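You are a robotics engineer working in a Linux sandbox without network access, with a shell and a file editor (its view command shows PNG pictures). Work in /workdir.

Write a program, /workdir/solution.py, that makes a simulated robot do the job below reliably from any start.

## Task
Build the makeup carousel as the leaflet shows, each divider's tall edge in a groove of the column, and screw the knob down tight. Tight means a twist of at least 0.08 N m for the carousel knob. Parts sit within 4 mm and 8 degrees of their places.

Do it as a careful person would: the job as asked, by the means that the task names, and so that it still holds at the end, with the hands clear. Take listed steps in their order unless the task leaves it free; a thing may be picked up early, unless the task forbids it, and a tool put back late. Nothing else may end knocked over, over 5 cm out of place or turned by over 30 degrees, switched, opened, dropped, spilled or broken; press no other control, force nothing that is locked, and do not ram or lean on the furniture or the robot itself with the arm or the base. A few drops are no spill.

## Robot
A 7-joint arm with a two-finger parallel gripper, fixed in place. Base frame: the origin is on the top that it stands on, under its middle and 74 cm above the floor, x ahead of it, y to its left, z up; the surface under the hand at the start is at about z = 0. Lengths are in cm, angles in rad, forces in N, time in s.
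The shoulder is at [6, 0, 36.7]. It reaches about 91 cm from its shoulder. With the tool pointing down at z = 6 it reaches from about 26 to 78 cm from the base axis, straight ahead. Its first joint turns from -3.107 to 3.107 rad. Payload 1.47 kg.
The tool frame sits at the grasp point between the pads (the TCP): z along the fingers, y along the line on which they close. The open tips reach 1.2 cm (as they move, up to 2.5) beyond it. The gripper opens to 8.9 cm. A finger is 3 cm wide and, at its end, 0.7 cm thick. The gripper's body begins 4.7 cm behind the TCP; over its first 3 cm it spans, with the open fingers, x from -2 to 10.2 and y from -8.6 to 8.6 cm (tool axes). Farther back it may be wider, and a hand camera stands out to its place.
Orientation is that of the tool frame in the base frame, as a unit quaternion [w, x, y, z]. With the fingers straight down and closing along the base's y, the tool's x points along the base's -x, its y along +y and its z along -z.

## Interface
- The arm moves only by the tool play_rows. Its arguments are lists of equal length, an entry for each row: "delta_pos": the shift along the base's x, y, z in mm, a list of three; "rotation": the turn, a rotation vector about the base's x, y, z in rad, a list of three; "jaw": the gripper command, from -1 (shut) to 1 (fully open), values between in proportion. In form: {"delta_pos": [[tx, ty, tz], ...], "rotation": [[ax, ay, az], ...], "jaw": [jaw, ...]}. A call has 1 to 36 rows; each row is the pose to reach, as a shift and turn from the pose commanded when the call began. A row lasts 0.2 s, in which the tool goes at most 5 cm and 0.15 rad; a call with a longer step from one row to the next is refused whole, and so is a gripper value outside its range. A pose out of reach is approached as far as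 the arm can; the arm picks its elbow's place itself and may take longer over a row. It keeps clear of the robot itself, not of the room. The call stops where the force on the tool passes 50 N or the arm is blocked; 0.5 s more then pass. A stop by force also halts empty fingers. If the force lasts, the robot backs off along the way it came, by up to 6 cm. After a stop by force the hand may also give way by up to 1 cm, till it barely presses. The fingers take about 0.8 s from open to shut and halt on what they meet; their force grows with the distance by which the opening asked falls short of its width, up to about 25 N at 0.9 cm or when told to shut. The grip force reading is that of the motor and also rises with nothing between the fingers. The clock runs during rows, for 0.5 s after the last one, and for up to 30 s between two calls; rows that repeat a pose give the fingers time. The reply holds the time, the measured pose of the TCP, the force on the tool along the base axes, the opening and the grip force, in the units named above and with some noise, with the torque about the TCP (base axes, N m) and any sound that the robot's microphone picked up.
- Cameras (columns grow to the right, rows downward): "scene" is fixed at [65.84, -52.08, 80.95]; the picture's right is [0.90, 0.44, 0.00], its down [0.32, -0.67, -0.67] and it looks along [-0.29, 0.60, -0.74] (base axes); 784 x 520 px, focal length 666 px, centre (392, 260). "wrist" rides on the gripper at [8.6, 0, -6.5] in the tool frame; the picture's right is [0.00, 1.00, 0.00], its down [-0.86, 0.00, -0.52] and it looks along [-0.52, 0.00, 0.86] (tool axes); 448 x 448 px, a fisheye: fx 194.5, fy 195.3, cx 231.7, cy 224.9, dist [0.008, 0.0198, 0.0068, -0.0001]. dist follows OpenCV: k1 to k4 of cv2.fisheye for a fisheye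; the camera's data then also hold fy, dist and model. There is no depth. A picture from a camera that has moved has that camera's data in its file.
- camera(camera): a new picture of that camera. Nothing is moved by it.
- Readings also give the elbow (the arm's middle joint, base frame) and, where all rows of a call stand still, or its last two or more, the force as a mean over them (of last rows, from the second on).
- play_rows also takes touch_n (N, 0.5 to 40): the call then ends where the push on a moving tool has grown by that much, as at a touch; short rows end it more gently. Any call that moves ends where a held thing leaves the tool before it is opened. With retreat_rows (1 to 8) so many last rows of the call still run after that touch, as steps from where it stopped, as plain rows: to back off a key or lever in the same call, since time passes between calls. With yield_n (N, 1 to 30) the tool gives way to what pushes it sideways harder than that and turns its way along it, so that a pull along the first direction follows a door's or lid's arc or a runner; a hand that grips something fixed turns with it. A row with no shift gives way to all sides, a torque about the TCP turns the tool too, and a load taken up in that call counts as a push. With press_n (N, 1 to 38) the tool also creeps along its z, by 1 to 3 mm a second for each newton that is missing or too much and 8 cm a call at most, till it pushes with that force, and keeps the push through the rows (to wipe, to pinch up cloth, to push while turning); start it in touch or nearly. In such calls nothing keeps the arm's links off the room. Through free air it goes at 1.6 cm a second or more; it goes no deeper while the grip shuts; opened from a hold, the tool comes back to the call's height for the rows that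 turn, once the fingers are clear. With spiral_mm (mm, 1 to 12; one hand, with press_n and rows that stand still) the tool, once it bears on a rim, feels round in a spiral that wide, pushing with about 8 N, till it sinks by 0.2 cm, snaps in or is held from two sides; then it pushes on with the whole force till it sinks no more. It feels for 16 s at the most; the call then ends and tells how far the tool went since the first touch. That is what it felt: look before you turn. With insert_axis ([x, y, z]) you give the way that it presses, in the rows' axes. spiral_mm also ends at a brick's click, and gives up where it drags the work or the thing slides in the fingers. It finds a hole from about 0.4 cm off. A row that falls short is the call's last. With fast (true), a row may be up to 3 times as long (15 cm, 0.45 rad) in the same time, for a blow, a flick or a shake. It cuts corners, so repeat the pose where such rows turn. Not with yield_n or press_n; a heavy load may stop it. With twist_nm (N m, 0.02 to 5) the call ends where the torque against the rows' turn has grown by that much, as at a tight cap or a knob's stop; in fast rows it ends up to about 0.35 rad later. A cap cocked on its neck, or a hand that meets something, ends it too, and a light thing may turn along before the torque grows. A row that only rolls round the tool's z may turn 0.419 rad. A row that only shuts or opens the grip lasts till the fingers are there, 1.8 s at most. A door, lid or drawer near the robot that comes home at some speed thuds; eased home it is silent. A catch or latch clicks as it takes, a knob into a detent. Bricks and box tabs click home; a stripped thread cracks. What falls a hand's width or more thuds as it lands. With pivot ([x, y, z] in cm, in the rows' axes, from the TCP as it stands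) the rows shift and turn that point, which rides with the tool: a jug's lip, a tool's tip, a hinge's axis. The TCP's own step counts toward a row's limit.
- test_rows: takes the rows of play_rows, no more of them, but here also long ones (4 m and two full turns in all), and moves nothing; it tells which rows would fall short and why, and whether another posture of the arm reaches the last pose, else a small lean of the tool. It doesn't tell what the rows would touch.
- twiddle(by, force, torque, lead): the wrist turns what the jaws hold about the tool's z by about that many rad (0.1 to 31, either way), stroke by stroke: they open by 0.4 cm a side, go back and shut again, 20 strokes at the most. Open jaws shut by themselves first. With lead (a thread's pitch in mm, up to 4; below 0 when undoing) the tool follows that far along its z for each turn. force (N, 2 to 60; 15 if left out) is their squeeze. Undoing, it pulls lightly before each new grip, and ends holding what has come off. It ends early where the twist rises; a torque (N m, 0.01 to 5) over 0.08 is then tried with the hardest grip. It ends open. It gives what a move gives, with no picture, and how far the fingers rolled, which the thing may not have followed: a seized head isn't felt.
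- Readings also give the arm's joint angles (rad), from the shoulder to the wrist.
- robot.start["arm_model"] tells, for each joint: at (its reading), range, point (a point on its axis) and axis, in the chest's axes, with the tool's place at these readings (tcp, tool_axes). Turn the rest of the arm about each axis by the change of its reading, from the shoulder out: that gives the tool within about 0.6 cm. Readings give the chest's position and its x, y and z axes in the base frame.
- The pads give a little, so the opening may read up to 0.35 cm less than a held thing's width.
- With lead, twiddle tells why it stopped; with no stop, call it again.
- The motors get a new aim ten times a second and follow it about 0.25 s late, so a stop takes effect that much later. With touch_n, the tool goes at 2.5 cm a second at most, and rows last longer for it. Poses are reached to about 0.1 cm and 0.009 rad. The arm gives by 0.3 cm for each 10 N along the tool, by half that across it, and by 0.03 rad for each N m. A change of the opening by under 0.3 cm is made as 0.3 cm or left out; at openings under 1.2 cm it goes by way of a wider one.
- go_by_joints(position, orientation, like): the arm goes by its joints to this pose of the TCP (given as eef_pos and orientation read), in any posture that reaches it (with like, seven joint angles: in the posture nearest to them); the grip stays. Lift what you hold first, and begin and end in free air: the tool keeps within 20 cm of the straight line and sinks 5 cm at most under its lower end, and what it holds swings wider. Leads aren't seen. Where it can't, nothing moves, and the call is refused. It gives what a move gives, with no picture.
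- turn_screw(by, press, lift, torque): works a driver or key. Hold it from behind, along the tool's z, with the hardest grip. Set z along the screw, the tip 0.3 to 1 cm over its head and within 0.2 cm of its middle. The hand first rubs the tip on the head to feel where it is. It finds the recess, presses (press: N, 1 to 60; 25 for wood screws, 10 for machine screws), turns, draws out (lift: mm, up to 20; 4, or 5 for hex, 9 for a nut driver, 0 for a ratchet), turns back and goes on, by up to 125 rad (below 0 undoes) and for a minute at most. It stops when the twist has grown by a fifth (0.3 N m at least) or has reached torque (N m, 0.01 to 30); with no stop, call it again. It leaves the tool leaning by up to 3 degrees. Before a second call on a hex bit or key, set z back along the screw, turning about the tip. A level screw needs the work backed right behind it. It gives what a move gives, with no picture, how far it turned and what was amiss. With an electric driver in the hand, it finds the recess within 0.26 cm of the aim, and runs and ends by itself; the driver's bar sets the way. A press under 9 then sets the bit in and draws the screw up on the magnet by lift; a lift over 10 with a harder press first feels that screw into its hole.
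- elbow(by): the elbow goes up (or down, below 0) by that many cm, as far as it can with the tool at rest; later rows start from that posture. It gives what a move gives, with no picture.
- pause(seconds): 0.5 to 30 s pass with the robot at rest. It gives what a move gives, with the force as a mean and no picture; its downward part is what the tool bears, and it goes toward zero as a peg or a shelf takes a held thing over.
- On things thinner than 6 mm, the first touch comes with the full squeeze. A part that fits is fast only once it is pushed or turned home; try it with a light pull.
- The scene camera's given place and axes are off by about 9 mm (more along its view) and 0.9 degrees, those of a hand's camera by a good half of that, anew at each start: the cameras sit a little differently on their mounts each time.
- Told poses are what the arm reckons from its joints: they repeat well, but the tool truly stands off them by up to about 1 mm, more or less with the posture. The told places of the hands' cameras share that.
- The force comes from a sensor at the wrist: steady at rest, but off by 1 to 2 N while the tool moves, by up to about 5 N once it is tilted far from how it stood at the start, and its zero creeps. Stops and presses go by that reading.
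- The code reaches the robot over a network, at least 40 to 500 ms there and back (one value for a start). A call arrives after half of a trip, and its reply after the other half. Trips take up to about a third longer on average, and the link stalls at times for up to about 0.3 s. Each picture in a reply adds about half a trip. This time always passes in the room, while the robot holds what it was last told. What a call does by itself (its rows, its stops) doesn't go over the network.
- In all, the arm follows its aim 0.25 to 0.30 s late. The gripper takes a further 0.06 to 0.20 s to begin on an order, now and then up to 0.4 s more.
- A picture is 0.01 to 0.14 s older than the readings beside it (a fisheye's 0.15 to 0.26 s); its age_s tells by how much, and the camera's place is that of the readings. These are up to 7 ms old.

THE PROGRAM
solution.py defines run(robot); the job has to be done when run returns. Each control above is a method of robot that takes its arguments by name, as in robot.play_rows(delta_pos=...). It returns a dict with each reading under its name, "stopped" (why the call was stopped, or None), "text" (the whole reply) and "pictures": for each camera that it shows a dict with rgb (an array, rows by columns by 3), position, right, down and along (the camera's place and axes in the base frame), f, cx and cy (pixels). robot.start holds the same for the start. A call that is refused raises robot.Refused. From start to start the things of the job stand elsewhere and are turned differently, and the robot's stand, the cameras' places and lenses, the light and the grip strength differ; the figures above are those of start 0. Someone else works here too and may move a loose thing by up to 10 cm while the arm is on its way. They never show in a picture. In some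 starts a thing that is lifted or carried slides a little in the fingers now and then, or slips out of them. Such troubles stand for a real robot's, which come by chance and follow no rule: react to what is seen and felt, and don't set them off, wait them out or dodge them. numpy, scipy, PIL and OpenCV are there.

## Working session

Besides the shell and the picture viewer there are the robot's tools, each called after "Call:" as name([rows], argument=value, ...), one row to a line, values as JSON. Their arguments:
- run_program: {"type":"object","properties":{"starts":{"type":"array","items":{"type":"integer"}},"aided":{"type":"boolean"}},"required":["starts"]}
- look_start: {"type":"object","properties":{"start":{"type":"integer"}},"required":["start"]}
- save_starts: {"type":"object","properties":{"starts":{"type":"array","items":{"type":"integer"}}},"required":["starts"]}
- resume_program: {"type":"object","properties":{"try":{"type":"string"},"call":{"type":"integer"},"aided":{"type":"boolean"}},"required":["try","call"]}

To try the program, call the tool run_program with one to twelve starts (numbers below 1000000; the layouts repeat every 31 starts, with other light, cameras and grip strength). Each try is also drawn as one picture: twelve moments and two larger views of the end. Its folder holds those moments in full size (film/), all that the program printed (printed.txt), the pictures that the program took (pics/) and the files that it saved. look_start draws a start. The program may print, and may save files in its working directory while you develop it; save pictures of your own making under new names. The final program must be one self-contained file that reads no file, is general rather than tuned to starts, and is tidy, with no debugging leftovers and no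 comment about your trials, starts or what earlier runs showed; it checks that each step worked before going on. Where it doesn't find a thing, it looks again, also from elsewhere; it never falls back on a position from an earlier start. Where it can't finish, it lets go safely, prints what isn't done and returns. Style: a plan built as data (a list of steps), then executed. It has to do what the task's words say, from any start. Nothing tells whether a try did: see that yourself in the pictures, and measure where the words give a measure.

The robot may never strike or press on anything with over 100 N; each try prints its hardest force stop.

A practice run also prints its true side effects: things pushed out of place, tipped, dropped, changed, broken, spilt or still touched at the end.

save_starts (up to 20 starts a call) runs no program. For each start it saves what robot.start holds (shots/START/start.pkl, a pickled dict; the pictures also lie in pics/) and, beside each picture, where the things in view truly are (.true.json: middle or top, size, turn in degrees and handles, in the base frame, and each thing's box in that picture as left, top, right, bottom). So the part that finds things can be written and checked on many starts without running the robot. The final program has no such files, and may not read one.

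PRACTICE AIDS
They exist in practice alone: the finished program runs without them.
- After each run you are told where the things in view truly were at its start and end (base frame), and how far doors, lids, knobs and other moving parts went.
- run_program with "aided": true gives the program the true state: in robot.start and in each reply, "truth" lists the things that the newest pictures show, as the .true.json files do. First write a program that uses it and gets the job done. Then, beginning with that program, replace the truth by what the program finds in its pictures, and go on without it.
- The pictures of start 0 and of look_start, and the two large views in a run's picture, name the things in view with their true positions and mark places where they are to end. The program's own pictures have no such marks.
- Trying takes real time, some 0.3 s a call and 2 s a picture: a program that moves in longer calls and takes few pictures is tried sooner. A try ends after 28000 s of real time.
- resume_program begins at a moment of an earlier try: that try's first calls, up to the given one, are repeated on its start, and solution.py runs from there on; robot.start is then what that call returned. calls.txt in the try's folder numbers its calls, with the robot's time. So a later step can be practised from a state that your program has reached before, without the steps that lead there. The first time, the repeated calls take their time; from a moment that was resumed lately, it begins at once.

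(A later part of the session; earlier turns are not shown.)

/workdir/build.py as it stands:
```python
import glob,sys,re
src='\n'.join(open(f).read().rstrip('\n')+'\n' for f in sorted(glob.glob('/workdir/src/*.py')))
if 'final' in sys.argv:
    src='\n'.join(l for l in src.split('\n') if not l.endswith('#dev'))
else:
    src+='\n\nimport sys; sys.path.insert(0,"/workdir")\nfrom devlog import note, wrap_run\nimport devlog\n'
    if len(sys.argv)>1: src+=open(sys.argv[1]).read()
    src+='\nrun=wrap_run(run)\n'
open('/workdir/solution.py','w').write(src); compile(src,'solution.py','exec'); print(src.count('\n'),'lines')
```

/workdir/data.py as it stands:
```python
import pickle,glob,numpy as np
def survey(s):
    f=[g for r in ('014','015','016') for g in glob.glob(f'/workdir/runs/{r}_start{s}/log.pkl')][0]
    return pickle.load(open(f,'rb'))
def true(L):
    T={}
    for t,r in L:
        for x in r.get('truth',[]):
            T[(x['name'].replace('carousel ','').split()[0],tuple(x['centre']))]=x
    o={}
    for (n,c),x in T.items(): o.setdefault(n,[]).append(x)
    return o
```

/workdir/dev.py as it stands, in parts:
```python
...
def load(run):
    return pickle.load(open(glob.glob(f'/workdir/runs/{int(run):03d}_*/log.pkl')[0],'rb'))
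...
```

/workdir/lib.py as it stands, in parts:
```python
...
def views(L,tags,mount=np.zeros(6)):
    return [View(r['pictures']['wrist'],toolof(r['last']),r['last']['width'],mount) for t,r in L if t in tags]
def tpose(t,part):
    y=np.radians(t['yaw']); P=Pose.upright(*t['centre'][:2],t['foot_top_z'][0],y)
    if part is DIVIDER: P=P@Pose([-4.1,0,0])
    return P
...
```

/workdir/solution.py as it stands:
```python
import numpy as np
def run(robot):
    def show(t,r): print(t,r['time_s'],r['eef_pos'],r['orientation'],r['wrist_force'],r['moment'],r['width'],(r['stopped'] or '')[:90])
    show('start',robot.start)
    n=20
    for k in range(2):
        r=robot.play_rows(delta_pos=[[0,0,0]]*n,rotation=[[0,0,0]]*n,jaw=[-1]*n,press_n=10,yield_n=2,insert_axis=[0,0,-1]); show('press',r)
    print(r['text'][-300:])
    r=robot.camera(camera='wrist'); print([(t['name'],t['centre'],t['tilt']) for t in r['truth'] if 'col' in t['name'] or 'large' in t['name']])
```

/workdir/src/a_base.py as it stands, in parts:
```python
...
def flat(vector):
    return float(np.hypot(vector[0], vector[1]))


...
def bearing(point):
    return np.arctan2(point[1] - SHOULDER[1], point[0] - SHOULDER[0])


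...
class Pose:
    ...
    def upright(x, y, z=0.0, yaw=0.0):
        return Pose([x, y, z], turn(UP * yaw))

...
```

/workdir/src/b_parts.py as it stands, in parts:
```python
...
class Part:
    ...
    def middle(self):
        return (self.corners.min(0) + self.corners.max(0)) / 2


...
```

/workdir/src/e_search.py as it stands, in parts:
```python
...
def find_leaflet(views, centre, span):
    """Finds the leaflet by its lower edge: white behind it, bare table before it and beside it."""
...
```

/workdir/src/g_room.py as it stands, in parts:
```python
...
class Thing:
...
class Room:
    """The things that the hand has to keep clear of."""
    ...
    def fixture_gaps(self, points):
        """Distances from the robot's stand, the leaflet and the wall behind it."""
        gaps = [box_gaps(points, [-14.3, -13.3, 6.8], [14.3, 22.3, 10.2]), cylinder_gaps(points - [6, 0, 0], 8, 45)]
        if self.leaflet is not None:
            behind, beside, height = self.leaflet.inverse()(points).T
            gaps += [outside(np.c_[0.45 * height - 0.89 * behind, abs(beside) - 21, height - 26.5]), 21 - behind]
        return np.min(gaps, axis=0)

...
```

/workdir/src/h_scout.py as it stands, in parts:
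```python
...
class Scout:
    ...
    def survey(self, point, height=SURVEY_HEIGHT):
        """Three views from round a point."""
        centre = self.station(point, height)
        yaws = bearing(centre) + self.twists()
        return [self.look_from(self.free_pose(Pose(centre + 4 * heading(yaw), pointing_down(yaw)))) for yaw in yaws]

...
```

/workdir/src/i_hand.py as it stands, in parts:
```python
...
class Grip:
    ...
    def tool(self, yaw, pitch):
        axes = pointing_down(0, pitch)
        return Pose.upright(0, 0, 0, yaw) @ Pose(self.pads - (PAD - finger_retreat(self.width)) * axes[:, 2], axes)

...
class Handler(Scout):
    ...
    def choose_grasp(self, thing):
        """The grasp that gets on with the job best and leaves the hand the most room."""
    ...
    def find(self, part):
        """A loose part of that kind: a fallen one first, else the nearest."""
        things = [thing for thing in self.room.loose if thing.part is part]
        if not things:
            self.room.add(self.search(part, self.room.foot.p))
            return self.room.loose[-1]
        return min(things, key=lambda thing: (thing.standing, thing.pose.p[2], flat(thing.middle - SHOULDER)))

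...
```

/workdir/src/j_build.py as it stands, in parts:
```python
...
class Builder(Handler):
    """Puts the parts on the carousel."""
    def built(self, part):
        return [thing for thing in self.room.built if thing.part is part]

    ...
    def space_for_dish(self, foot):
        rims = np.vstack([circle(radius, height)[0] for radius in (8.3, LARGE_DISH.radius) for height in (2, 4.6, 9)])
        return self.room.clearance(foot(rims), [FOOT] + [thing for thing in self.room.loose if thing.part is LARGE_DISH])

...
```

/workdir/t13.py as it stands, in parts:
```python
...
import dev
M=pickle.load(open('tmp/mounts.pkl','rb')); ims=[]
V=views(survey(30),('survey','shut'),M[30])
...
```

```bash
cd /workdir && cat src/j_build.py; cat x3.py; cat devlog.py
```

```text
# ---------------------------------------------------------------- building

SEATS = {LARGE_DISH: 1.8, COLUMN: 2.2, DIVIDER: 2.2, SMALL_DISH: 12.2, KNOB: 13.8}    # heights of undersides
KNOB_TIGHT = 13.05
LEAD, TIGHTENING = 1.25, 0.15               # of the thread, in mm and N m
ROD_WIDTH = 0.78
COLUMN_TOP = SEATS[COLUMN] + COLUMN.height
HOLE_TOP = {LARGE_DISH: 0.4, SMALL_DISH: 0.8}
GROOVE_ENTRY, GROOVE_BOTTOM = 1.2, 0.88     # distances of a divider's tall edge from the rod
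PECKS = [radius * heading(2 * np.pi * k / count) for radius, count in ((0, 1), (0.18, 6), (0.36, 10)) for k in range(count)]


class Builder(Handler):
    """Puts the parts on the carousel."""

    def built(self, part):
        return [thing for thing in self.room.built if thing.part is part]

    # -- seeing

    def top_disc(self):
        return [thing for thing in self.room.carousel() if thing.part.radius > 5][-1]

    def see_carousel(self, view):
        """Updates the carousel's place from a view from above; tells whether it is there."""
        room, disc = self.room, self.top_disc()
        view = view.without([view.tool(self.held.corners)] if self.held else [])
        pose = fit_outline([view], disc.part, disc.pose)
        pose, share = fit_rim(view, disc.part, pose, FLOATING[:3] if room.built else SLIDING)
        note("carousel", disc.part.name, np.round(pose.p - disc.pose.p, 2), round(share, 2), round(likeness([view], disc.part, pose), 2))  #dev
        if share < 0.55 or likeness([view], disc.part, pose) < 0.2 or abs(pose.p[2] - disc.pose.p[2]) > 0.7:
            return False
        room.foot = Pose(pose.p * [1, 1, 0])
        tip, share = fit_rim(view, ROD_TIP, room.foot)  #dev
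        note("   tip", np.round(tip.p - room.foot.p, 2), round(share, 2))  #dev
        if self.built(COLUMN) and not self.built(SMALL_DISH):
            column = self.built(COLUMN)[0]
            pose, share = fit_column(view, room.foot @ column.pose, search=not self.built(DIVIDER))
            note("   column", np.round(pose.p - room.foot.p, 2), round(np.degrees(wrap(pose.yaw - column.pose.yaw)), 1), round(share, 2))  #dev
            if share < 0.6:
                return False
            room.foot = Pose(pose.p * [1, 1, 0])
            spin = Pose.upright(0, 0, 0, pose.yaw - column.pose.yaw)
            for thing in room.built:
                thing.pose = spin @ thing.pose
        return True

    def find_carousel(self):
        """Looks for the carousel anew, by its widest disc."""
        room = self.room
        disc = room.carousel()[min(len(room.built), 1)]
        for station in [room.foot.p, *self.stations()]:
            views = self.survey(station, 36)
            views = [view.without([view.tool(self.held.corners)] if self.held else []) for view in views]
            for pose in self.spot(views, disc.part, 30, disc.pose.p[2]):
                room.foot = Pose(pose.p * [1, 1, 0])
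                return
        raise Trouble("the carousel was not found")

    def look_at_carousel(self, axes, height=SIGHT_HEIGHT):
        """A view from straight over the rod, after which the carousel's place is known exactly."""
        for _ in range(3):
            view = self.look_from(self.sight_pose(self.room.foot.p, axes, height))
            before = self.room.foot.p
            if not self.see_carousel(view):
                self.find_carousel()
            elif flat(self.room.foot.p - before) < 0.5:
                return view
        raise Trouble("the carousel does not look as it should")

    def see_held(self, view):
        """Updates the place of the held round part in the hand."""
        self.check_grip()
        part, held = self.held.part, self.held.pose
        if part in HOLE_TOP:
            hole = held([0, 0, HOLE_TOP[part]])
            ray = find_hole(view, view.tool(hole))
            if ray is None:
                raise Trouble(f"the hole of the {part.name} is not to be seen")
            eye, ray = view.tool.inverse()(view.camera.p), ray @ view.tool.R
            self.held.pose = held.shifted(eye + ray * (hole[1] - eye[1]) / ray[1] - hole)
        else:
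            pose, share = fit_held(view, part, view.tool @ held)
            note("   pictured", np.round(view.tool.inverse()(pose.p) - held.p, 2), round(share, 2), np.round(np.degrees(turn_between(held.R, view.tool.R.T @ pose.R)), 1))  #dev
            if share > 0.6 and np.linalg.norm(pose.p - view.tool(held.p)) > 0.25:
                self.held.pose = view.tool.inverse() @ pose
        note("held", part.name, np.round(self.held.pose.p, 2), np.round(self.held.pose.p - held.p, 2))  #dev

    def see_tip(self, view, height=None):
        """Updates the held divider's place from its lower corner, whose height may be known from a touch."""
        self.check_grip()
        pose, eye = view.tool @ self.held.pose, view.camera.p
        ray = find_tip(view, pose)
        if ray is None:
            raise Trouble("the divider's corner is not to be seen")
        if height is None:
            height = min(eye[2] + ray[2] * ((pose.p - eye) @ pose.R[:, 0]) / (ray @ pose.R[:, 0]), pose.p[2])
        corner = eye + ray * (height - eye[2]) / ray[2]
        note("tip", np.round((corner - pose.p) @ pose.R, 2))  #dev
        self.held.pose = Pose(view.tool.inverse()(corner), self.held.pose.R)

    def confirm(self, thing):
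        """Looks from the side of the hand whether a part just let go sits in its place, and enters it as built."""
        room, part = self.room, thing.part
        pose = room.foot @ thing.pose
        yaws = [self.arm.aim.yaw] if part.radius else pose.yaw + np.array([1, -1]) * np.pi / 2
        yaw = min(yaws, key=lambda yaw: abs(wrap(yaw - bearing(pose.p))))
        self.arm.open_to(8.9)
        view = self.look_from(self.free_pose(Pose(pose(part.middle), pointing_down(yaw)).at_height(pose.p[2] + part.height + 7)))
        if part.colour == "white":
            seen, share = fit_rim(view, part, fit_outline([view], part, pose), FLOATING[:3])
        else:
            seen = fit_outline([view], part, pose, np.c_[[UP, pose.R[:, 0]], np.zeros((2, 3))][:1 + (part is DIVIDER)])
        note("confirm", part.name, np.round((seen.p - pose.p) @ pose.R, 2), round(likeness([view], part, seen), 2))  #dev
        return flat(seen.p - pose.p) < 0.5 and -0.7 < seen.p[2] - pose.p[2] < 0.3 and likeness([view], part, seen) > 0.2

    def leave(self, thing):
        """Lets go of a part on the carousel and enters it as built if it is seen to sit in its place."""
        self.release()
        if not self.confirm(thing):
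            self.room.add(self.search(thing.part, self.room.foot.p))
            raise Trouble(f"the {thing.part.name} does not sit in its place")
        self.room.built.append(thing)

    # -- putting parts on

    def choose_seat(self, yaws, offset=0.0):
        """Of the given directions of the held part on the carousel, the one that suits the arm best."""
        def score(yaw):
            seat = Pose.upright(*self.room.foot.p[:2], SEATS[self.held.part], yaw) @ Pose([offset, 0, 0])
            tools = [seat.at_height(z) @ self.held.pose.inverse() for z in (seat.p[2], 8, CARRY_HEIGHT) if z >= seat.p[2]]
            room = min(self.room.clearance(tool(hand), [FOOT]) for tool in tools)
            twist = abs(twist_of(tools[0]))
            return min(room, 4) - 0.3 * twist - 10 * (twist > MAX_TWIST) - 10 * max(abs(overreach(tool)) for tool in tools)

        hand = hand_points(self.grasp.grip.opening)
        return max(yaws, key=score)

    def holding_at(self, point, yaw):
        """The tool's pose with the held part upright at that point."""
        return Pose.upright(*point, yaw) @ self.held.pose.inverse()

    def lower(self, seat, margin):
        """Lowers the held part along its guide to the seat, easing off sideways loads and pushing harder if it sticks."""
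        arm, hanging = self.arm, self.arm.force
        for force in (5, 7, 9, 12, 15):
            if not arm.feel(-UP * (self.held_height() - seat + margin), force) or self.held_height() < seat + 0.25:
                break
            arm.play([arm.aim])
            note("   load", round(self.held_height(), 2), np.round(arm.force - hanging, 1))  #dev
            arm.play([arm.aim.shifted((arm.force - hanging) * [0.03, 0.03, 0])])

    def is_caught(self):
        """Whether the rod keeps the held part from moving sideways."""
        arm, start = self.arm, self.arm.aim
        caught = [arm.feel(start.p + 0.4 * side * start.R[:, 1] - arm.aim.p, 2.5, 0.05) for side in (1, -1)]
        note("caught", caught)  #dev
        arm.move(start)
        return all(caught)

    def find_rod(self, yaw):
        """Pecks about over the rod's tip until the held part's hole takes it."""
        arm, part = self.arm, self.held.part
        for index, peck in enumerate(PECKS):
            if index % 6 == 0:
                self.see_held(arm.look())
            over = self.room.foot.p + peck + UP * (ROD_TIP.height + 0.8)
            arm.settle(self.held.pose.p, over, self.holding_at(over, yaw).R)
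            arm.feel(-UP * 2.1, 3.5, 0.12)
            self.check_grip()
            note("entry", np.round(peck, 2), round(self.held_height(), 2))  #dev
            if self.is_caught() if part is KNOB else self.held_height() < ROD_TIP.height - 0.8:
                return
        raise Trouble(f"the {part.name} does not go onto the rod")

    def thread_on(self, part):
        """Puts a round part over the rod and lowers it onto its seat."""
        arm, room = self.arm, self.room
        self.take(part)
        turns = np.add.outer(GROOVES, [0, -0.3, 0.3]).ravel() if part is COLUMN else np.arange(0, 2 * np.pi, 0.2)
        yaw = self.choose_seat(bearing(room.foot.p) + np.pi + turns)
        self.see_held(self.look_at_carousel(self.holding_at(room.foot.p, yaw).R))
        if part is LARGE_DISH and self.space_for_dish(room.foot) < 0.3:
            raise Trouble("there is no room round the foot")
        self.travel(self.holding_at(room.foot.p + UP * CARRY_HEIGHT, yaw))
        with contextlib.suppress(Slipped):      # it may have slid into its place
            self.find_rod(yaw)
            if part in HOLE_TOP:
                self.lower(SEATS[part], 0.4)
            else:
                arm.press(10 if part is COLUMN else 6)
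            note("seat", round(self.held_height(), 2), arm.force)  #dev
            if self.held_height() > SEATS[part] + 0.8:
                raise Trouble(f"the {part.name} did not go down to its seat")
        self.leave(Thing(part, Pose.upright(0, 0, SEATS[part], yaw)))

    def find_groove(self, groove):
        """Brings the held divider's lower corner into the groove that lies at that angle round the column."""
        arm, column = self.arm, self.built(COLUMN)[0]

        def above(out, beside=0.0):
            yaw = column.pose.yaw + groove
            return self.holding_at(Pose.upright(*self.room.foot.p, yaw)([out, beside, COLUMN_TOP + 1.5]), yaw)

        self.look_at_carousel(above(0).R)
        touched = None
        for beside in (0, 0, 0.08, -0.08, 0.16, -0.16):
            self.travel(above(3.2))
            view = arm.look()
            self.see_tip(view, None if touched is None else COLUMN_TOP + view.tool.p[2] - touched)
            if not self.see_carousel(view):
                raise Trouble("the carousel is no longer where it was")
            arm.move(above(3.2))
            entry = above(GROOVE_ENTRY, beside)
            arm.settle(self.held.pose.p, entry(self.held.pose.p), entry.R)
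            blocked = arm.feel(-UP * 3.2, 4, 0.15)
            self.check_grip()
            note("entry", beside, round(self.held_height(), 2), blocked)  #dev
            if not blocked:
                return
            touched = arm.pose.p[2]
        raise Trouble("the divider does not go into the groove")

    def slot_in(self, part):
        """Slides a divider down a free groove of the column, tall edge first."""
        arm, room, column = self.arm, self.room, self.built(COLUMN)[0]
        self.take(part)
        free = [angle for angle in GROOVES
                if all(abs(wrap(column.pose.yaw + angle - thing.pose.yaw)) > 1 for thing in self.built(DIVIDER))]
        groove = self.choose_seat(column.pose.yaw + np.array(free), GROOVE_BOTTOM) - column.pose.yaw
        self.find_groove(groove)
        seat = Pose.upright(0, 0, SEATS[part], column.pose.yaw + groove) @ Pose([GROOVE_BOTTOM, 0, 0])
        with contextlib.suppress(Slipped):      # it may have slid into its place
            self.lower(SEATS[LARGE_DISH] + LARGE_DISH.height + 1.0, 0)
            note("down", round(self.held_height(), 2))  #dev
            arm.feel(-1.3 * seat.R[:, 0], 2, 0.05)
            note("pushed", round(flat(arm.pose(self.held.pose.p) - room.foot.p), 2))  #dev
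            self.lower(SEATS[part], 1.2)
            note("seat", round(self.held_height(), 2))  #dev
            if self.held_height() > SEATS[part] + 1.2:
                raise Trouble("the divider did not go down to its seat")
        self.leave(Thing(part, seat))

    def screw_down(self, part):
        """Turns the knob until it stops with the twist asked for, and looks whether it has gone down."""
        arm, room, knob = self.arm, self.room, self.built(part)[0]
        axes = pointing_down(bearing(room.foot.p))
        self.look_at_carousel(axes, 22)
        arm.open_to(5.4)
        self.travel(Pose(room.foot.p + UP * (SEATS[part] + 3.6), axes))
        if self.misses:
            arm.twiddle(by=-4, force=15, lead=-LEAD)
        stopped = any(arm.twiddle(by=20, force=15, torque=TIGHTENING, lead=LEAD) for _ in range(4))
        arm.open_to(5.4)
        arm.move(arm.aim.shifted(5 * UP), 1.2)
        if not (self.confirm(Thing(part, knob.pose.at_height(KNOB_TIGHT))) and stopped):
            raise Trouble("the knob is not tight")

    # -- making room

    def space_for_dish(self, foot):
        rims = np.vstack([circle(radius, height)[0] for radius in (8.3, LARGE_DISH.radius) for height in (2, 4.6, 9)])
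        return self.room.clearance(foot(rims), [FOOT] + [thing for thing in self.room.loose if thing.part is LARGE_DISH])

    def shift_foot(self):
        """Takes the foot by its rod and sets it just far enough aside for the large dish to go down round it."""
        arm, room = self.arm, self.room

        def score(shift):
            halfway, end = (self.space_for_dish(room.foot.shifted(share * shift)) for share in (0.5, 1))
            return min(end, 3) + 10 * min(halfway + 1.5, 0) - 0.25 * flat(shift)

        shift = max((far * heading(angle) for far in range(2, 13) for angle in ALL_ROUND), key=score)
        note("shift foot", np.round(shift, 1), round(self.space_for_dish(room.foot), 2), round(score(shift), 2))  #dev
        hand = hand_points(3) + [0, 0, -10.5]
        axes = max((pointing_down(bearing(room.foot.p) + twist) for twist in (0, 1, -1, 2, -2)),
                   key=lambda axes: min(room.clearance(Pose(room.foot.p, axes)(hand), [FOOT]), 3))
        arm.open_to(3)
        self.look_at_carousel(axes)
        self.travel(Pose(room.foot.p + 10.5 * UP, axes))
        arm.open_to(0)
        with contextlib.suppress(Slipped):
            if abs(arm.width - ROD_WIDTH) < 0.25:
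                arm.move(arm.aim.shifted(0.6 * UP), 0.3)
                arm.feel(shift, 5)
                arm.feel(-UP, 3, 0.1)
        room.foot = Pose(arm.pose.p * [1, 1, 0])
        arm.open_to(3)
        self.look_at_carousel(axes)

    def make_room(self):
        """Sees to it that the large dish will go down round the foot, and that the knob can be taken after that."""
        room = self.room
        cramped = self.space_for_dish(room.foot) < 0.8
        if self.held is not None and (cramped or self.held.part is KNOB):
            self.put_down()
        if cramped:
            self.shift_foot()
        for knob in [thing for thing in room.loose if thing.part is KNOB and self.held is None]:
            if flat(knob.middle - room.foot.p) < 16 and room.fixture_gaps(knob.middle[None] + 3 * UP) < 9:
                self.pick_up(knob)
                self.put_down()

    def begin_with(self, part):
        self.make_room()
        self.thread_on(part)

    # -- when things go wrong

    def recover(self, trouble):
        """Gets the hand clear; looks for a part that has fallen, and has one that keeps failing taken anew."""
        arm = self.arm
        self.misses += 1
        if self.held is None:
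            arm.open_to(arm.width + 1.5)
            arm.move(self.lifted(arm.aim), 2)
        elif isinstance(trouble, Slipped):
            lost = Thing(self.held.part, arm.pose @ self.held.pose)
            self.release()
            self.room.add(self.search(lost.part, lost.middle))
        else:
            arm.move(self.lifted(arm.aim), 1.5)
            self.grasp.final &= self.held.part.colour != "gold" and self.misses % 3 > 0

    def carry_out(self, title, action, part):
        """Tries a step until it works or has failed too often."""
        self.misses, trouble = 0, None
        while True:
            try:
                if trouble:
                    self.recover(trouble)
                note("STEP", title)  #dev
                return action(self, part)
            except (Trouble, self.arm.robot.Refused) as latest:
                print(f"{title}: {latest}")
                note("TROUBLE", latest)  #dev
                trouble = latest
                if self.misses >= 8:
                    raise

    def give_up(self):
        """Puts down what is held and gets the hand clear."""
        with contextlib.suppress(Trouble, self.arm.robot.Refused):
            if self.held is not None:
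                self.put_down()
            self.arm.move(self.lifted(self.arm.aim), 2)


PLAN = [
    ("put the large dish over the rod", Builder.begin_with, LARGE_DISH),
    ("put the column over the rod", Builder.thread_on, COLUMN),
    ("put the first divider in a groove", Builder.slot_in, DIVIDER),
    ("put the second divider in a groove", Builder.slot_in, DIVIDER),
    ("put the third divider in a groove", Builder.slot_in, DIVIDER),
    ("put the small dish over the rod", Builder.thread_on, SMALL_DISH),
    ("set the knob on the rod", Builder.thread_on, KNOB),
    ("screw the knob down tight", Builder.screw_down, KNOB),
]


def run(robot):
    builder = Builder(robot)
    steps = list(PLAN)
    try:
        builder.get_bearings()
        while steps:
            builder.carry_out(*steps[0])
            steps.pop(0)
    except (Trouble, robot.Refused) as trouble:
        builder.give_up()
        print(f"Stopping because {trouble}. Not done: {'; '.join(title for title, _, _ in steps)}.")
    else:
        print("The carousel is built and its knob is tight.")
def _truth(part,near):
    for n,k,r in devlog.LOG[::-1][:1]:
        T=[t for t in r.get('truth',[]) if part.name.split()[-1] in t['name'] and part.name.split()[0] in t['name']]
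        if T: return min(T,key=lambda t:np.linalg.norm(t['centre']-near))
def _wrap(name):
    old=getattr(Builder,name)
    def f(self,view,*a):
        try: old(self,view,*a)
        finally:
            if self.held:
                exp=self.arm.pose(self.held.middle); t=_truth(self.held.part,exp)
                if t: note('   TRUE-EST',self.held.part.name,np.round((t['centre']-exp)@self.arm.pose.R,2),'tilt',t['tilt'])
    setattr(Builder,name,f)
_wrap('see_held'); _wrap('see_tip')
_search=Builder.search
def search(self,part,near):
    th=None
    try:
        th=_search(self,part,near); return th
    finally:
        for n,k,r in devlog.LOG[::-1][:40]:
            T=[t for t in r.get('truth',[]) if part.name.split()[-1] in t['name'] and part.name.split()[0] in t['name']]
            if T: note('RESTING',part.name,[(t['centre'],t['tilt'],t['foot_top_z']) for t in T],'EST',th and (np.round(th.middle,2),np.round(th.pose.R[2],2))); break
Builder.search=search
"""dev-time wrapper: logs every call and the program's notes"""
import pickle, cv2, numpy as np, traceback
LOG=[]; TXT=[]; STATE={'t':0,'n':0,'pic':0}
def note(*a):
    TXT.append(f"[{STATE['n']} t{STATE['t']:.0f} p{STATE['pic']}] "+' '.join(str(x) for x in a).replace('np.float64',''))
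def pack(r):
    r=dict(r)
    if r.get('pictures'): r['pictures']={c:{**k,'rgb':cv2.imencode('.png',k['rgb'])[1]} for c,k in r['pictures'].items()}
    return r
class Proxy:
    def __init__(s,robot): s._r=robot; s.start=robot.start; s.Refused=robot.Refused; s.last=robot.start; LOG.append(('start',{},pack(robot.start)))
    def __getattr__(s,name):
        def f(**k):
            try: r=getattr(s._r,name)(**k)
            except Exception as e: note('REFUSED',name,e); raise
            STATE['n']+=1
            q=pack(r)
            if name=='camera':
                q['last']={a:b for a,b in s.last.items() if a not in('pictures','truth')}; STATE['pic']+=1
            elif 'time_s' in r:
                s.last=r; STATE['t']=r['time_s']
                odd=[l for l in r['text'].split('\n') if l.split(':')[0] not in ('time_s','eef_pos','orientation','wrist_force','moment','width','grasp_force','joint angles','elbow','chest position','chest axes',"joints allow a turn about the tool's z of",'mean force') and 'changed by as much as' not in l]
                if odd: note('   <<',name,' | '.join(odd)[:260])
            LOG.append((name,k,q)); return r
        return f
def wrap_run(run):
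    def logged(robot):
        try: run(Proxy(robot))
        except Exception: note('CRASH',traceback.format_exc()); print('CRASH')
        finally:
            pickle.dump(LOG,open('log.pkl','wb')); open('notes.txt','w').write('\n'.join(TXT)+'\n')
    return logged
```

```bash
cd /workdir && cat > t.py <<'EOF'
import lib
from lib import *
import time,json,sys
LOG=[]
lib.note=lambda *a: LOG.append(a)
class FA: width=8.9
def one(s):
    T=true(survey(s)); B=Builder.__new__(Builder); B.room=r=Room(); B.random=np.random.default_rng(0); B.misses=0; B.held=None; B.arm=FA()
    r.foot=Pose([*T['foot'][0]['centre'][:2],0]); L=T['leaflet'][0]
    V=views(survey(s),('survey',),pickle.load(open('tmp/mounts.pkl','rb'))[s]); r.leaflet=find_leaflet(V,np.mean([v.tool.p for v in V],0),60)
    for k,p in (('large',LARGE_DISH),('grooved',COLUMN),('divider',DIVIDER),('small',SMALL_DISH),('knob',KNOB)):
        for t in T.get(k,[]): r.add(Thing(p,tpose(t,p)))
    out=f'{s} space {B.space_for_dish(r.foot):.1f}'
    k=[t for t in r.loose if t.part is KNOB][0]; out+=f' knob d {flat(k.middle-r.foot.p):.1f} fix {r.fixture_gaps(k.middle[None]+3*UP)[0]:.1f} |'
    t0=time.time()
    for p in (LARGE_DISH,COLUMN,DIVIDER,DIVIDER,DIVIDER,SMALL_DISH,KNOB):
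        th=B.find(p)
        try: g=B.choose_grasp(th); out+=f' {LOG[-1][2]:.1f}'+('' if g.final else 'P')+(f'({g.pitch:.2f})' if g.pitch else '')
        except Trouble: out+=' NONE'
        r.loose.remove(th)
        if p is DIVIDER:
            a=bearing(k.middle-r.foot.p+SHOULDER)+2.094*len(r.built); r.built.append(Thing(p,Pose.upright(0,0,2.2,a)@Pose([.88,0,0])))
        elif p is not KNOB: r.built.append(Thing(p,Pose([0,0,SEATS[p]])))
    return out+f' {round(time.time()-t0)}s'
from multiprocessing import Pool
with Pool(4) as p:
    for o in p.map(one,range(31)): print(o)
EOF
nproc; OMP_NUM_THREADS=1 timeout 550 python t.py
```

```text
2
0 space 4.6 knob d 19.7 fix 12.8 | 2.9 2.9 -0.2 -0.2 2.8 2.9 2.2(-0.16) 2s
1 space 4.7 knob d 22.5 fix 13.5 | 2.9 2.9 -0.3 -0.3 2.7 3.0 2.9 2s
2 space 4.8 knob d 18.9 fix 11.3 | 2.9 2.9 -0.1 -0.1 2.8 2.9 2.0(0.16) 2s
3 space 2.3 knob d 13.3 fix 4.6 | 2.9 2.9 -0.2 -0.2 2.7 2.9 -2.8(0.16) 4s
4 space 2.2 knob d 15.6 fix 22.2 | 2.9 2.1(-0.16) -0.2 -0.2 2.8 2.8 2.0(-0.16) 6s
5 space 5.3 knob d 19.4 fix 8.6 | 2.9 2.9 -0.2 -0.2 2.8 3.0 2.8 2s
6 space 6.2 knob d 24.5 fix 6.8 | 2.8 2.9 -0.2 -0.2 2.8 3.0 1.7(-0.31) 2s
7 space 7.8 knob d 27.1 fix 34.2 | 2.8 2.9 -0.1 -0.1 2.8 3.0 2.9 2s
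8 space 8.4 knob d 19.4 fix 34.3 | 2.9 2.9 -0.2 -0.2 -2.8P(0.16) 2.9 2.9 2s
9 space 1.5 knob d 20.1 fix 9.1 | 2.9 2.9 -0.2 -0.2 2.7 2.8 2.2(-0.16) 2s
10 space 8.6 knob d 34.5 fix 32.2 | 2.9 2.9 -0.1 -0.1 2.8 2.9 2.4(0.16) 2s
11 space 1.5 knob d 16.6 fix 26.2 | 2.9 2.9 -0.1 -0.2 2.2(0.16) 2.8 2.6 2s
12 space 1.1 knob d 16.6 fix 6.7 | 2.9 2.4 -0.2 -0.2 2.7 2.9 0.9 6s
13 space 1.7 knob d 18.2 fix 19.0 | 3.0 2.9 -0.1 -0.1 2.8 3.0 2.8 2s
14 space 1.9 knob d 18.8 fix 20.6 | 2.9 2.9 -0.1 -0.2 2.8 3.0 2.7 2s
15 space 6.3 knob d 30.0 fix 23.1 | 2.9 2.8 -0.2 -0.2 2.8 2.9 2.9 2s
16 space 5.7 knob d 18.1 fix 19.9 | 2.8 3.0 -0.2 -0.2 2.8 3.0 2.6 2s
17 space 4.6 knob d 15.6 fix 11.0 | 2.8 2.8 -0.2 -0.2 2.7 2.9 1.9 4s
18 space 1.4 knob d 22.5 fix 22.9 | 2.9 2.9 -0.2 -0.2 2.8 3.0 2.9 2s
19 space 3.1 knob d 15.6 fix 24.3 | 2.9 2.9 -0.2 -0.2 2.7 2.9 2.1(-0.16) 3s
20 space 4.2 knob d 24.4 fix 16.1 | 2.8 2.9 -0.2 -0.2 2.8 2.9 2.9 2s
21 space 8.6 knob d 25.2 fix 9.6 | 2.9 2.8 -0.2 -0.3(0.16) -3.5P(0.31) 2.8 2.9 2s
22 space 6.9 knob d 21.5 fix 33.3 | 2.9 2.8 -0.1 -0.1 2.8 2.3(0.16) 2.9 2s
23 space 4.3 knob d 24.2 fix 6.5 | 2.9 2.9 -0.2 -0.2 2.7 2.9 2.6 2s
24 space 6.1 knob d 23.4 fix 17.2 | 2.9 2.7 -0.1 -0.1 2.8 2.9 2.9 2s
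25 space 3.9 knob d 14.9 fix 29.5 | 2.9 2.9 -0.3 -0.3 2.7 2.9 2.1(-0.16) 3s
26 space 3.4 knob d 19.7 fix 26.7 | 2.9 2.8 -0.2 -0.2 2.7 2.9 2.9 2s
27 space 7.3 knob d 22.9 fix 7.4 | 2.9 2.8 -0.1 -0.1 2.8 2.9 2.6 2s
28 space 4.2 knob d 17.2 fix 36.5 | 2.8 2.9 -0.1 -0.1 2.8 2.9 2.8 2s
29 space 4.4 knob d 21.6 fix 5.7 | 2.9 2.9 -0.2 -0.2 -2.8P(0.16) 2.9 0.7 3s
30 space 3.0 knob d 14.0 fix 5.8 | 2.8 2.4 -0.2 -0.2 2.8 2.9 -1.1(0.16) 4s
```

```bash
cd /workdir && python build.py x3.py && cat nt.sh && ls runs | tail -3
```

```text
1739 lines
#!/bin/bash
# nt.sh run from to : notes between call numbers
awk -v a=$2 -v b=$3 '{n=substr($1,2)+0} n>=a && n<=b' /workdir/runs/$1/notes.txt | grep -v "   tip\|   exact\|draw out 0" | sed 's/ t[0-9]* p[0-9]*\]/]/; s/np.float32//g; s/  */ /g' | cut -c1-${4:-170}
022_start8
022_start9
023_start30
```

Call:
run_program(starts=[8,9,21,30,3,29], aided=true)

```text
start 8: the program ran to its end; ended at 743 s after 361 calls; force stops 0; side effects: none; picture: runs/024_start8/film.png
truly, at the start (base frame, cm): carousel foot middle [47.3, 3.3, 7.1], turned 83.0 degrees; large carousel dish middle [24.4, 15.4, 1.4], turned -176.0 degrees; grooved column middle [29.4, 33.8, 5.0], turned -142.0 degrees; carousel divider middle [69.0, 15.7, 5.4], turned -86.0 degrees; carousel divider middle [74.0, 16.0, 5.4], turned -86.0 degrees; carousel divider middle [79.0, 16.3, 5.4], turned -86.0 degrees; small carousel dish middle [45.6, 30.3, 1.2], turned 30.0 degrees; carousel knob middle [66.6, 4.9, 1.7], turned 69.0 degrees; leaflet middle [47.1, 51.5, 13.3], turned 0.0 degrees
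truly, at the end (base frame, cm): carousel foot middle [47.4, 3.3, 7.1], turned 83.0 degrees; large carousel dish middle [47.4, 3.3, 3.2], turned 154.0 degrees; grooved column middle [47.4, 3.3, 7.2], turned -100.0 degrees; carousel divider middle [42.4, 4.2, 7.0], turned 170.0 degrees; carousel divider middle [49.0, -1.4, 7.0], turned -71.0 degrees; carousel divider middle [79.0, 15.3, 5.4], turned -88.0 degrees; small carousel dish middle [45.6, 30.3, 1.2], turned 30.0 degrees; carousel knob middle [66.6, 4.9, 1.7], turned 69.0 degrees; slotted block middle [73.7, 16.0, 1.1], turned 2.0 degrees
put the column over the rod: it slipped out of the fingers
put the column over the rod: the column was no longer where it had been
put the third divider in a groove: the fingers met something on the way to the divider
put the third divider in a groove: the fingers met something on the way to the divider
put the third divider in a groove: the fingers met something on the way to the divider
put the third divider in a groove: the fingers met something on the way to the divider
put the third divider in a groove: the fingers met something on the way to the divider
put the third divider in a groove: the fingers met something on the way to the divider
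put the third divider in a groove: the fingers met something on the way to the divider
put the third divider in a groove: the fingers met something on the way to the divider
put the third divider in a groove: the fingers met something on the way to the divider
Stopping because the fingers met something on the way to the divider. Not done: put the third divider in a groove; put the small dish over the rod; set the knob on the rod; screw the knob down tight.

start 9: the program ran to its end; ended at 734 s after 329 calls; force stops 0; side effects: none; picture: runs/024_start9/film.png
truly, at the start (base frame, cm): carousel foot middle [43.1, -14.1, 7.1], turned -44.0 degrees; large carousel dish middle [29.1, 3.5, 1.4], turned 140.0 degrees; grooved column middle [50.2, 2.3, 5.0], turned -26.0 degrees; carousel divider middle [53.0, -23.6, 5.4], turned -123.0 degrees; carousel divider middle [57.2, -26.2, 5.4], turned -123.0 degrees; carousel divider middle [61.4, -28.9, 5.4], turned -123.0 degrees; small carousel dish middle [69.3, -17.6, 1.2], turned -139.0 degrees; carousel knob middle [23.1, -12.6, 1.7], turned -15.0 degrees; slotted block middle [57.2, -26.2, 1.1], turned -33.0 degrees
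truly, at the end (base frame, cm): large carousel dish middle [43.7, -11.0, 3.2], turned -161.0 degrees; carousel divider middle [38.8, -9.6, 7.0], turned 164.0 degrees; carousel divider middle [44.8, -15.8, 7.0], turned -76.0 degrees; carousel divider middle [47.2, -7.5, 7.0], turned 44.0 degrees; small carousel dish middle [43.6, -11.0, 13.4], turned 176.0 degrees; carousel knob middle [43.7, -11.0, 14.7], turned 15.0 degrees; slotted block middle [57.1, -26.2, 1.1], turned -32.0 degrees; leaflet middle [68.2, 9.9, 13.3], turned -45.0 degrees
The carousel is built and its knob is tight.

start 21: the program ran to its end; ended at 955 s after 405 calls; force stops 0; side effects: none; picture: runs/024_start21/film.png
truly, at the start (base frame, cm): carousel foot middle [52.6, -17.3, 7.1], turned 74.0 degrees; large carousel dish middle [28.3, -10.7, 1.4], turned 156.0 degrees; grooved column middle [43.0, 11.5, 5.0], turned -143.0 degrees; carousel divider middle [72.5, -7.9, 5.4], turned -111.0 degrees; carousel divider middle [77.2, -9.7, 5.4], turned -111.0 degrees; carousel divider middle [81.8, -11.5, 5.4], turned -111.0 degrees; small carousel dish middle [77.2, 6.2, 1.2], turned -62.0 degrees; carousel knob middle [57.9, 7.3, 1.7], turned -45.0 degrees; leaflet middle [49.7, 26.3, 13.3], turned 0.0 degrees
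truly, at the end (base frame, cm): large carousel dish middle [52.6, -17.4, 3.2], turned 155.0 degrees; grooved column middle [52.6, -17.3, 7.2], turned 174.0 degrees; carousel divider middle [48.6, -14.2, 7.0], turned 143.0 degrees; carousel divider middle [51.9, -22.3, 7.0], turned -99.0 degrees; carousel divider middle [81.4, -12.8, 5.4], turned -114.0 degrees; small carousel dish middle [77.2, 6.2, 1.2], turned -62.0 degrees; slotted block middle [77.2, -9.2, 1.1], turned -24.0 degrees
put the second divider in a groove: the divider's corner is not to be seen
put the second divider in a groove: the divider's corner is not to be seen
put the second divider in a groove: the divider's corner is not to be seen
put the second divider in a groove: it slipped out of the fingers
put the third divider in a groove: the fingers met something on the way to the divider
put the third divider in a groove: the fingers met something on the way to the divider
put the third divider in a groove: the fingers met something on the way to the divider
put the third divider in a groove: the fingers met something on the way to the divider
put the third divider in a groove: the fingers met something on the way to the divider
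put the third divider in a groove: the fingers met something on the way to the divider
put the third divider in a groove: the fingers met something on the way to the divider
put the third divider in a groove: the fingers met something on the way to the divider
put the third divider in a groove: the fingers met something on the way to the divider
Stopping because the fingers met something on the way to the divider. Not done: put the third divider in a groove; put the small dish over the rod; set the knob on the rod; screw the knob down tight.

start 30: the program ran to its end; ended at 1019 s after 666 calls; force stops 0; side effects: none; picture: runs/024_start30/film.png
truly, at the start (base frame, cm): carousel foot middle [37.7, 8.0, 7.1], turned 160.0 degrees; large carousel dish middle [15.8, 21.8, 1.4], turned 134.0 degrees; grooved column middle [33.7, 39.3, 5.0], turned 57.0 degrees; carousel divider middle [35.9, -18.1, 5.4], turned -141.0 degrees; carousel divider middle [39.1, -22.0, 5.4], turned -141.0 degrees; carousel divider middle [42.2, -25.9, 5.4], turned -141.0 degrees; small carousel dish middle [56.3, -9.6, 1.2], turned 66.0 degrees; carousel knob middle [45.8, 19.4, 1.7], turned -81.0 degrees; leaflet middle [58.6, 27.5, 13.3], turned -45.0 degrees
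truly, at the end (base frame, cm): carousel foot middle [37.7, 8.0, 7.1], turned 160.0 degrees; large carousel dish middle [37.7, 8.0, 3.2], turned 70.0 degrees; grooved column middle [37.7, 8.0, 7.2], turned -118.0 degrees; carousel divider middle [36.1, 29.5, 0.2], turned 61.0 degrees; carousel divider middle [39.1, -22.0, 5.4], turned -141.0 degrees; carousel divider middle [42.2, -25.9, 5.4], turned -141.0 degrees; small carousel dish middle [56.3, -9.6, 1.2], turned 66.0 degrees; carousel knob middle [32.9, 24.0, 1.7], turned -13.0 degrees; leaflet middle [58.6, 27.5, 13.3], turned -45.0 degrees
put the first divider in a groove: the divider does not go into the groove
put the first divider in a groove: the divider does not go into the groove
put the first divider in a groove: the divider does not go into the groove
put the first divider in a groove: the divider does not go into the groove
put the first divider in a groove: the divider does not go into the groove
put the first divider in a groove: the divider does not go into the groove
put the first divider in a groove: it slipped out of the fingers
put the first divider in a groove: there is no way to take the divider
put the first divider in a groove: there is no way to take the divider
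Stopping because there is no way to take the divider. Not done: put the first divider in a groove; put the second divider in a groove; put the third divider in a groove; put the small dish over the rod; set the knob on the rod; screw the knob down tight.

start 3: the program ran to its end; ended at 704 s after 312 calls; force stops 0; side effects: none; picture: runs/024_start3/film.png
truly, at the start (base frame, cm): carousel foot middle [50.7, -14.4, 7.1], turned -134.0 degrees; large carousel dish middle [23.0, -9.3, 1.4], turned 128.0 degrees; grooved column middle [37.6, -25.1, 5.0], turned -86.0 degrees; carousel divider middle [37.7, -36.6, 5.4], turned -138.0 degrees; carousel divider middle [41.0, -40.4, 5.4], turned -138.0 degrees; carousel divider middle [44.4, -44.1, 5.4], turned -138.0 degrees; small carousel dish middle [71.9, -28.5, 1.2], turned -163.0 degrees; carousel knob middle [54.9, -1.8, 1.7], turned 12.0 degrees; slotted block middle [41.0, -40.4, 1.1], turned -48.0 degrees
truly, at the end (base frame, cm): large carousel dish middle [50.7, -14.5, 3.2], turned -171.0 degrees; carousel divider middle [46.5, -11.6, 7.0], turned 144.0 degrees; carousel divider middle [50.3, -19.5, 7.0], turned -94.0 degrees; small carousel dish middle [50.7, -14.5, 13.4], turned -156.0 degrees; carousel knob middle [50.7, -14.4, 14.7], turned 71.0 degrees; leaflet middle [65.7, 6.3, 13.3], turned -45.0 degrees; slotted block middle [40.8, -40.2, 1.1], turned -49.0 degrees
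The carousel is built and its knob is tight.

start 29: the program ran to its end; ended at 511 s after 290 calls; force stops 0; side effects: none; picture: runs/024_start29/film.png
truly, at the start (base frame, cm): carousel foot middle [42.4, 25.3, 7.1], turned 132.0 degrees; large carousel dish middle [30.8, 0.5, 1.4], turned -163.0 degrees; grooved column middle [28.0, 32.0, 5.0], turned -32.0 degrees; carousel divider middle [62.2, 29.9, 5.4], turned -48.0 degrees; carousel divider middle [65.9, 33.2, 5.4], turned -48.0 degrees; carousel divider middle [69.6, 36.5, 5.4], turned -48.0 degrees; small carousel dish middle [54.8, 46.7, 1.2], turned 4.0 degrees; carousel knob middle [20.8, 26.4, 1.7], turned -115.0 degrees; leaflet middle [20.9, 47.7, 13.3], turned 49.0 degrees
truly, at the end (base frame, cm): carousel foot middle [43.8, 33.0, 7.1], turned 133.0 degrees; large carousel dish middle [43.8, 33.0, 3.2], turned -139.0 degrees; grooved column middle [43.7, 33.0, 7.2], turned -6.0 degrees; carousel divider middle [39.2, 31.0, 7.0], turned -156.0 degrees; carousel divider middle [47.7, 30.0, 7.0], turned -37.0 degrees; carousel divider middle [70.7, 35.0, 5.4], turned -49.0 degrees; small carousel dish middle [54.8, 46.7, 1.2], turned 4.0 degrees; carousel knob middle [20.8, 26.4, 1.7], turned -115.0 degrees; slotted block middle [65.7, 33.1, 1.1], turned 42.0 degrees
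put the third divider in a groove: the fingers met something on the way to the divider
put the third divider in a groove: the fingers met something on the way to the divider
put the third divider in a groove: the fingers met something on the way to the divider
put the third divider in a groove: the fingers met something on the way to the divider
put the third divider in a groove: the fingers met something on the way to the divider
put the third divider in a groove: the fingers met something on the way to the divider
put the third divider in a groove: the fingers met something on the way to the divider
put the third divider in a groove: the fingers met something on the way to the divider
put the third divider in a groove: the fingers met something on the way to the divider
Stopping because the fingers met something on the way to the divider. Not done: put the third divider in a groove; put the small dish over the rod; set the knob on the rod; screw the knob down tight.
```

```bash
cd /workdir && grep -n "STEP\|TROUBLE" runs/024_start8/notes.txt | head -20; n=$(grep "STEP put the third" runs/024_start8/notes.txt | head -1 | sed 's/\[\([0-9]*\).*/\1/'); ./nt.sh 024_start8 $n $((n+35)) 220
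```

```text
4:[36 t70 p11] STEP put the large dish over the rod
21:[68 t137 p16] STEP put the column over the rod
29:[80 t161 p18] TROUBLE it slipped out of the fingers
33:[101 t206 p24] STEP put the column over the rod
46:[142 t324 p33] TROUBLE the column was no longer where it had been
47:[144 t327 p33] STEP put the column over the rod
74:[196 t452 p40] STEP put the first divider in a groove
93:[231 t516 p45] STEP put the second divider in a groove
112:[263 t577 p50] STEP put the third divider in a groove
116:[272 t594 p52] TROUBLE the fingers met something on the way to the divider
117:[274 t598 p52] STEP put the third divider in a groove
121:[283 t613 p54] TROUBLE the fingers met something on the way to the divider
122:[285 t616 p54] STEP put the third divider in a groove
126:[294 t631 p56] TROUBLE the fingers met something on the way to the divider
127:[296 t634 p56] STEP put the third divider in a groove
131:[305 t649 p58] TROUBLE the fingers met something on the way to the divider
132:[307 t652 p58] STEP put the third divider in a groove
136:[316 t667 p60] TROUBLE the fingers met something on the way to the divider
137:[318 t671 p60] STEP put the third divider in a groove
141:[327 t686 p62] TROUBLE the fingers met something on the way to the divider
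[263] confirm divider [ 0.04 0. -0.27] 0.81
[263] STEP put the third divider in a groove
[263] grasp divider -2.79 (0, -4.1, 4.0) 0.16 False False twist -0.17
[267] examine divider [-0.22 -0. 0. ] 0.91
[271] hover [-0.02 -0.02 0. ] 0.91
[272] TROUBLE the fingers met something on the way to the divider
[274] STEP put the third divider in a groove
[274] grasp divider -2.84 (0, -4.1, 4.0) 0.16 False False twist -0.17
[278] examine divider [ 0. -0.15 -0. ] 0.88
[282] hover [-0.01 0.02 -0. ] 0.91
[283] TROUBLE the fingers met something on the way to the divider
[285] STEP put the third divider in a groove
[285] grasp divider -3.2 (0, -4.1, 4.0) 0.16 False False twist -0.17
[289] examine divider [ 0.05 -0.13 0. ] 0.92
[293] hover [-0.02 0.03 -0. ] 0.91
[294] TROUBLE the fingers met something on the way to the divider
[296] STEP put the third divider in a groove
[296] grasp divider -3.35 (0, -4.1, 4.0) 0.16 False False twist -0.17
```

```bash
cd /workdir && n=$(grep "STEP put the first" runs/024_start30/notes.txt | head -1 | sed 's/\[\([0-9]*\).*/\1/'); ./nt.sh 024_start30 $((n-45)) $((n+75)) 200; cat show.py pv.py
```

```text
[100] straighten 0.4
[104] carousel large dish [0.04 0.01 0.09] 1.0 0.99
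[104] pictured [0.11 0.11 0.07] 0.91 [-0.6 0.2 0. ]
[104] held column [-0. 0. 9.33] [0. 0. 0.]
[104] TRUE-EST column [0.05 0.04 0.02] tilt 1
[107] pictured [0.06 0.05 0.03] 0.91 [-0.4 -0.1 0. ]
[107] held column [-0. 0. 9.33] [0. 0. 0.]
[107] TRUE-EST column [ 0.07 0.03 -0.04] tilt 1
[113] entry [0. 0. 0.] 14.09
[116] entry [0.18 0. 0. ] 14.3
[123] entry [0.09 0.16 0. ] 14.17
[133] entry [-0.09 0.16 0. ] 12.99
[137] seat 2.19 [-1.6 -0.4 9.5]
[143] confirm column [0. 0. 0.17] 0.75
[143] STEP put the first divider in a groove
[143] grasp divider -0.2 (-3.6, 0, 7.0) 0.0 True False twist 1.21
[148] examine divider [-0.08 -0.09 0. ] 0.92
[152] hover [-0. 0.06 -0. ] 0.87
[154] gripped 0.4 [-0.28 -0.06 -0.36]
[158] carousel large dish [-0.04 0.05 0.07] 1.0 0.9
[158] column [0.03 0.03 2.2 ] 13.8 0.87
[162] tip [ 0.07 0.01 -0. ]
[162] TRUE-EST divider [ 0.09 -0.05 -0.01] tilt 0
[162] carousel large dish [-0.04 -0.03 0.03] 1.0 0.86
[162] column [0.03 0.04 2.2 ] -0.1 0.94
[169] entry 0 12.16 True
[173] tip [-0.01 -0.02 0.04]
[173] TRUE-EST divider [0.08 0.07 0.02] tilt 0
[173] carousel large dish [-0.03 -0.04 0.04] 1.0 0.87
[173] column [0.03 0.04 2.2 ] -0.9 0.95
[181] entry 0 12.64 True
[185] tip [-0.02 0.01 -0.44]
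[185] TRUE-EST divider [-0. 0.03 -0.01] tilt 0
[185] carousel large dish [-0.03 -0.04 0.04] 1.0 0.87
[185] column [0.02 0.03 2.2 ] 0.9 0.91
[196] entry 0.08 12.21 True
[200] tip [-0.03 0.02 -0.01]
[200] TRUE-EST divider [ 0.03 -0.05 -0.03] tilt 0
[200] carousel large dish [ 0.02 -0.05 0.04] 1.0 0.87
[200] column [0.03 0.04 2.2 ] -0.9 0.92
[211] entry -0.08 12.19 True
[215] tip [-0.04 -0.03 0.02]
[215] TRUE-EST divider [0.01 0.05 0.02] tilt 0
[215] carousel large dish [-0.04 -0. 0.05] 1.0 0.87
[215] column [0.03 0.03 2.2 ] 0.2 0.95
import pickle,numpy as np,sys
L=pickle.load(open(f'runs/{sys.argv[1]}/log.pkl','rb'))
a,b=int(sys.argv[2]),int(sys.argv[3])
for i,(n,k,r) in enumerate(L):
    if a<=i<=b:
        if n=='camera':
            if len(sys.argv)>4: print(i,'camera',[(t['name'][-8:],t['centre'],t.get('foot_top_z')) for t in r.get('truth',[]) if sys.argv[4] in t['name']])
        else: print(i,n[:4],len(k.get('jaw',[])),{x:y for x,y in k.items() if x not in('delta_pos','rotation','jaw')} or '',r['eef_pos'],r['width'],'F',r['wrist_force'],'M',r['moment'],(r['stopped'] or '')[:150],r.get('heard',''))
"""pv.py out cols scale run:call[:crop] ... -> montage of logged wrist pictures"""
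import sys,pickle,cv2,numpy as np
def pic(run,i,cam='wrist'):
    L=pickle.load(open(f'/workdir/runs/{run}/log.pkl','rb'))
    return cv2.imdecode(L[i][2]['pictures'][cam]['rgb'],1)[...,::-1]
if __name__=='__main__':
    cols,scale=int(sys.argv[1]),float(sys.argv[2]); ims=[]
    for a in sys.argv[3:]:
        p=a.split(':'); im=pic(p[0],int(p[1]))
        if len(p)>2: x0,y0,x1,y1=map(int,p[2].split(',')); im=im[y0:y1,x0:x1]
        ims.append(cv2.resize(im,None,fx=scale,fy=scale,interpolation=cv2.INTER_CUBIC))
    while len(ims)%cols: ims.append(ims[0]*0)
    cv2.imwrite('/workdir/tmp/o.png',np.vstack([np.hstack(ims[i:i+cols]) for i in range(0,len(ims),cols)]))
```

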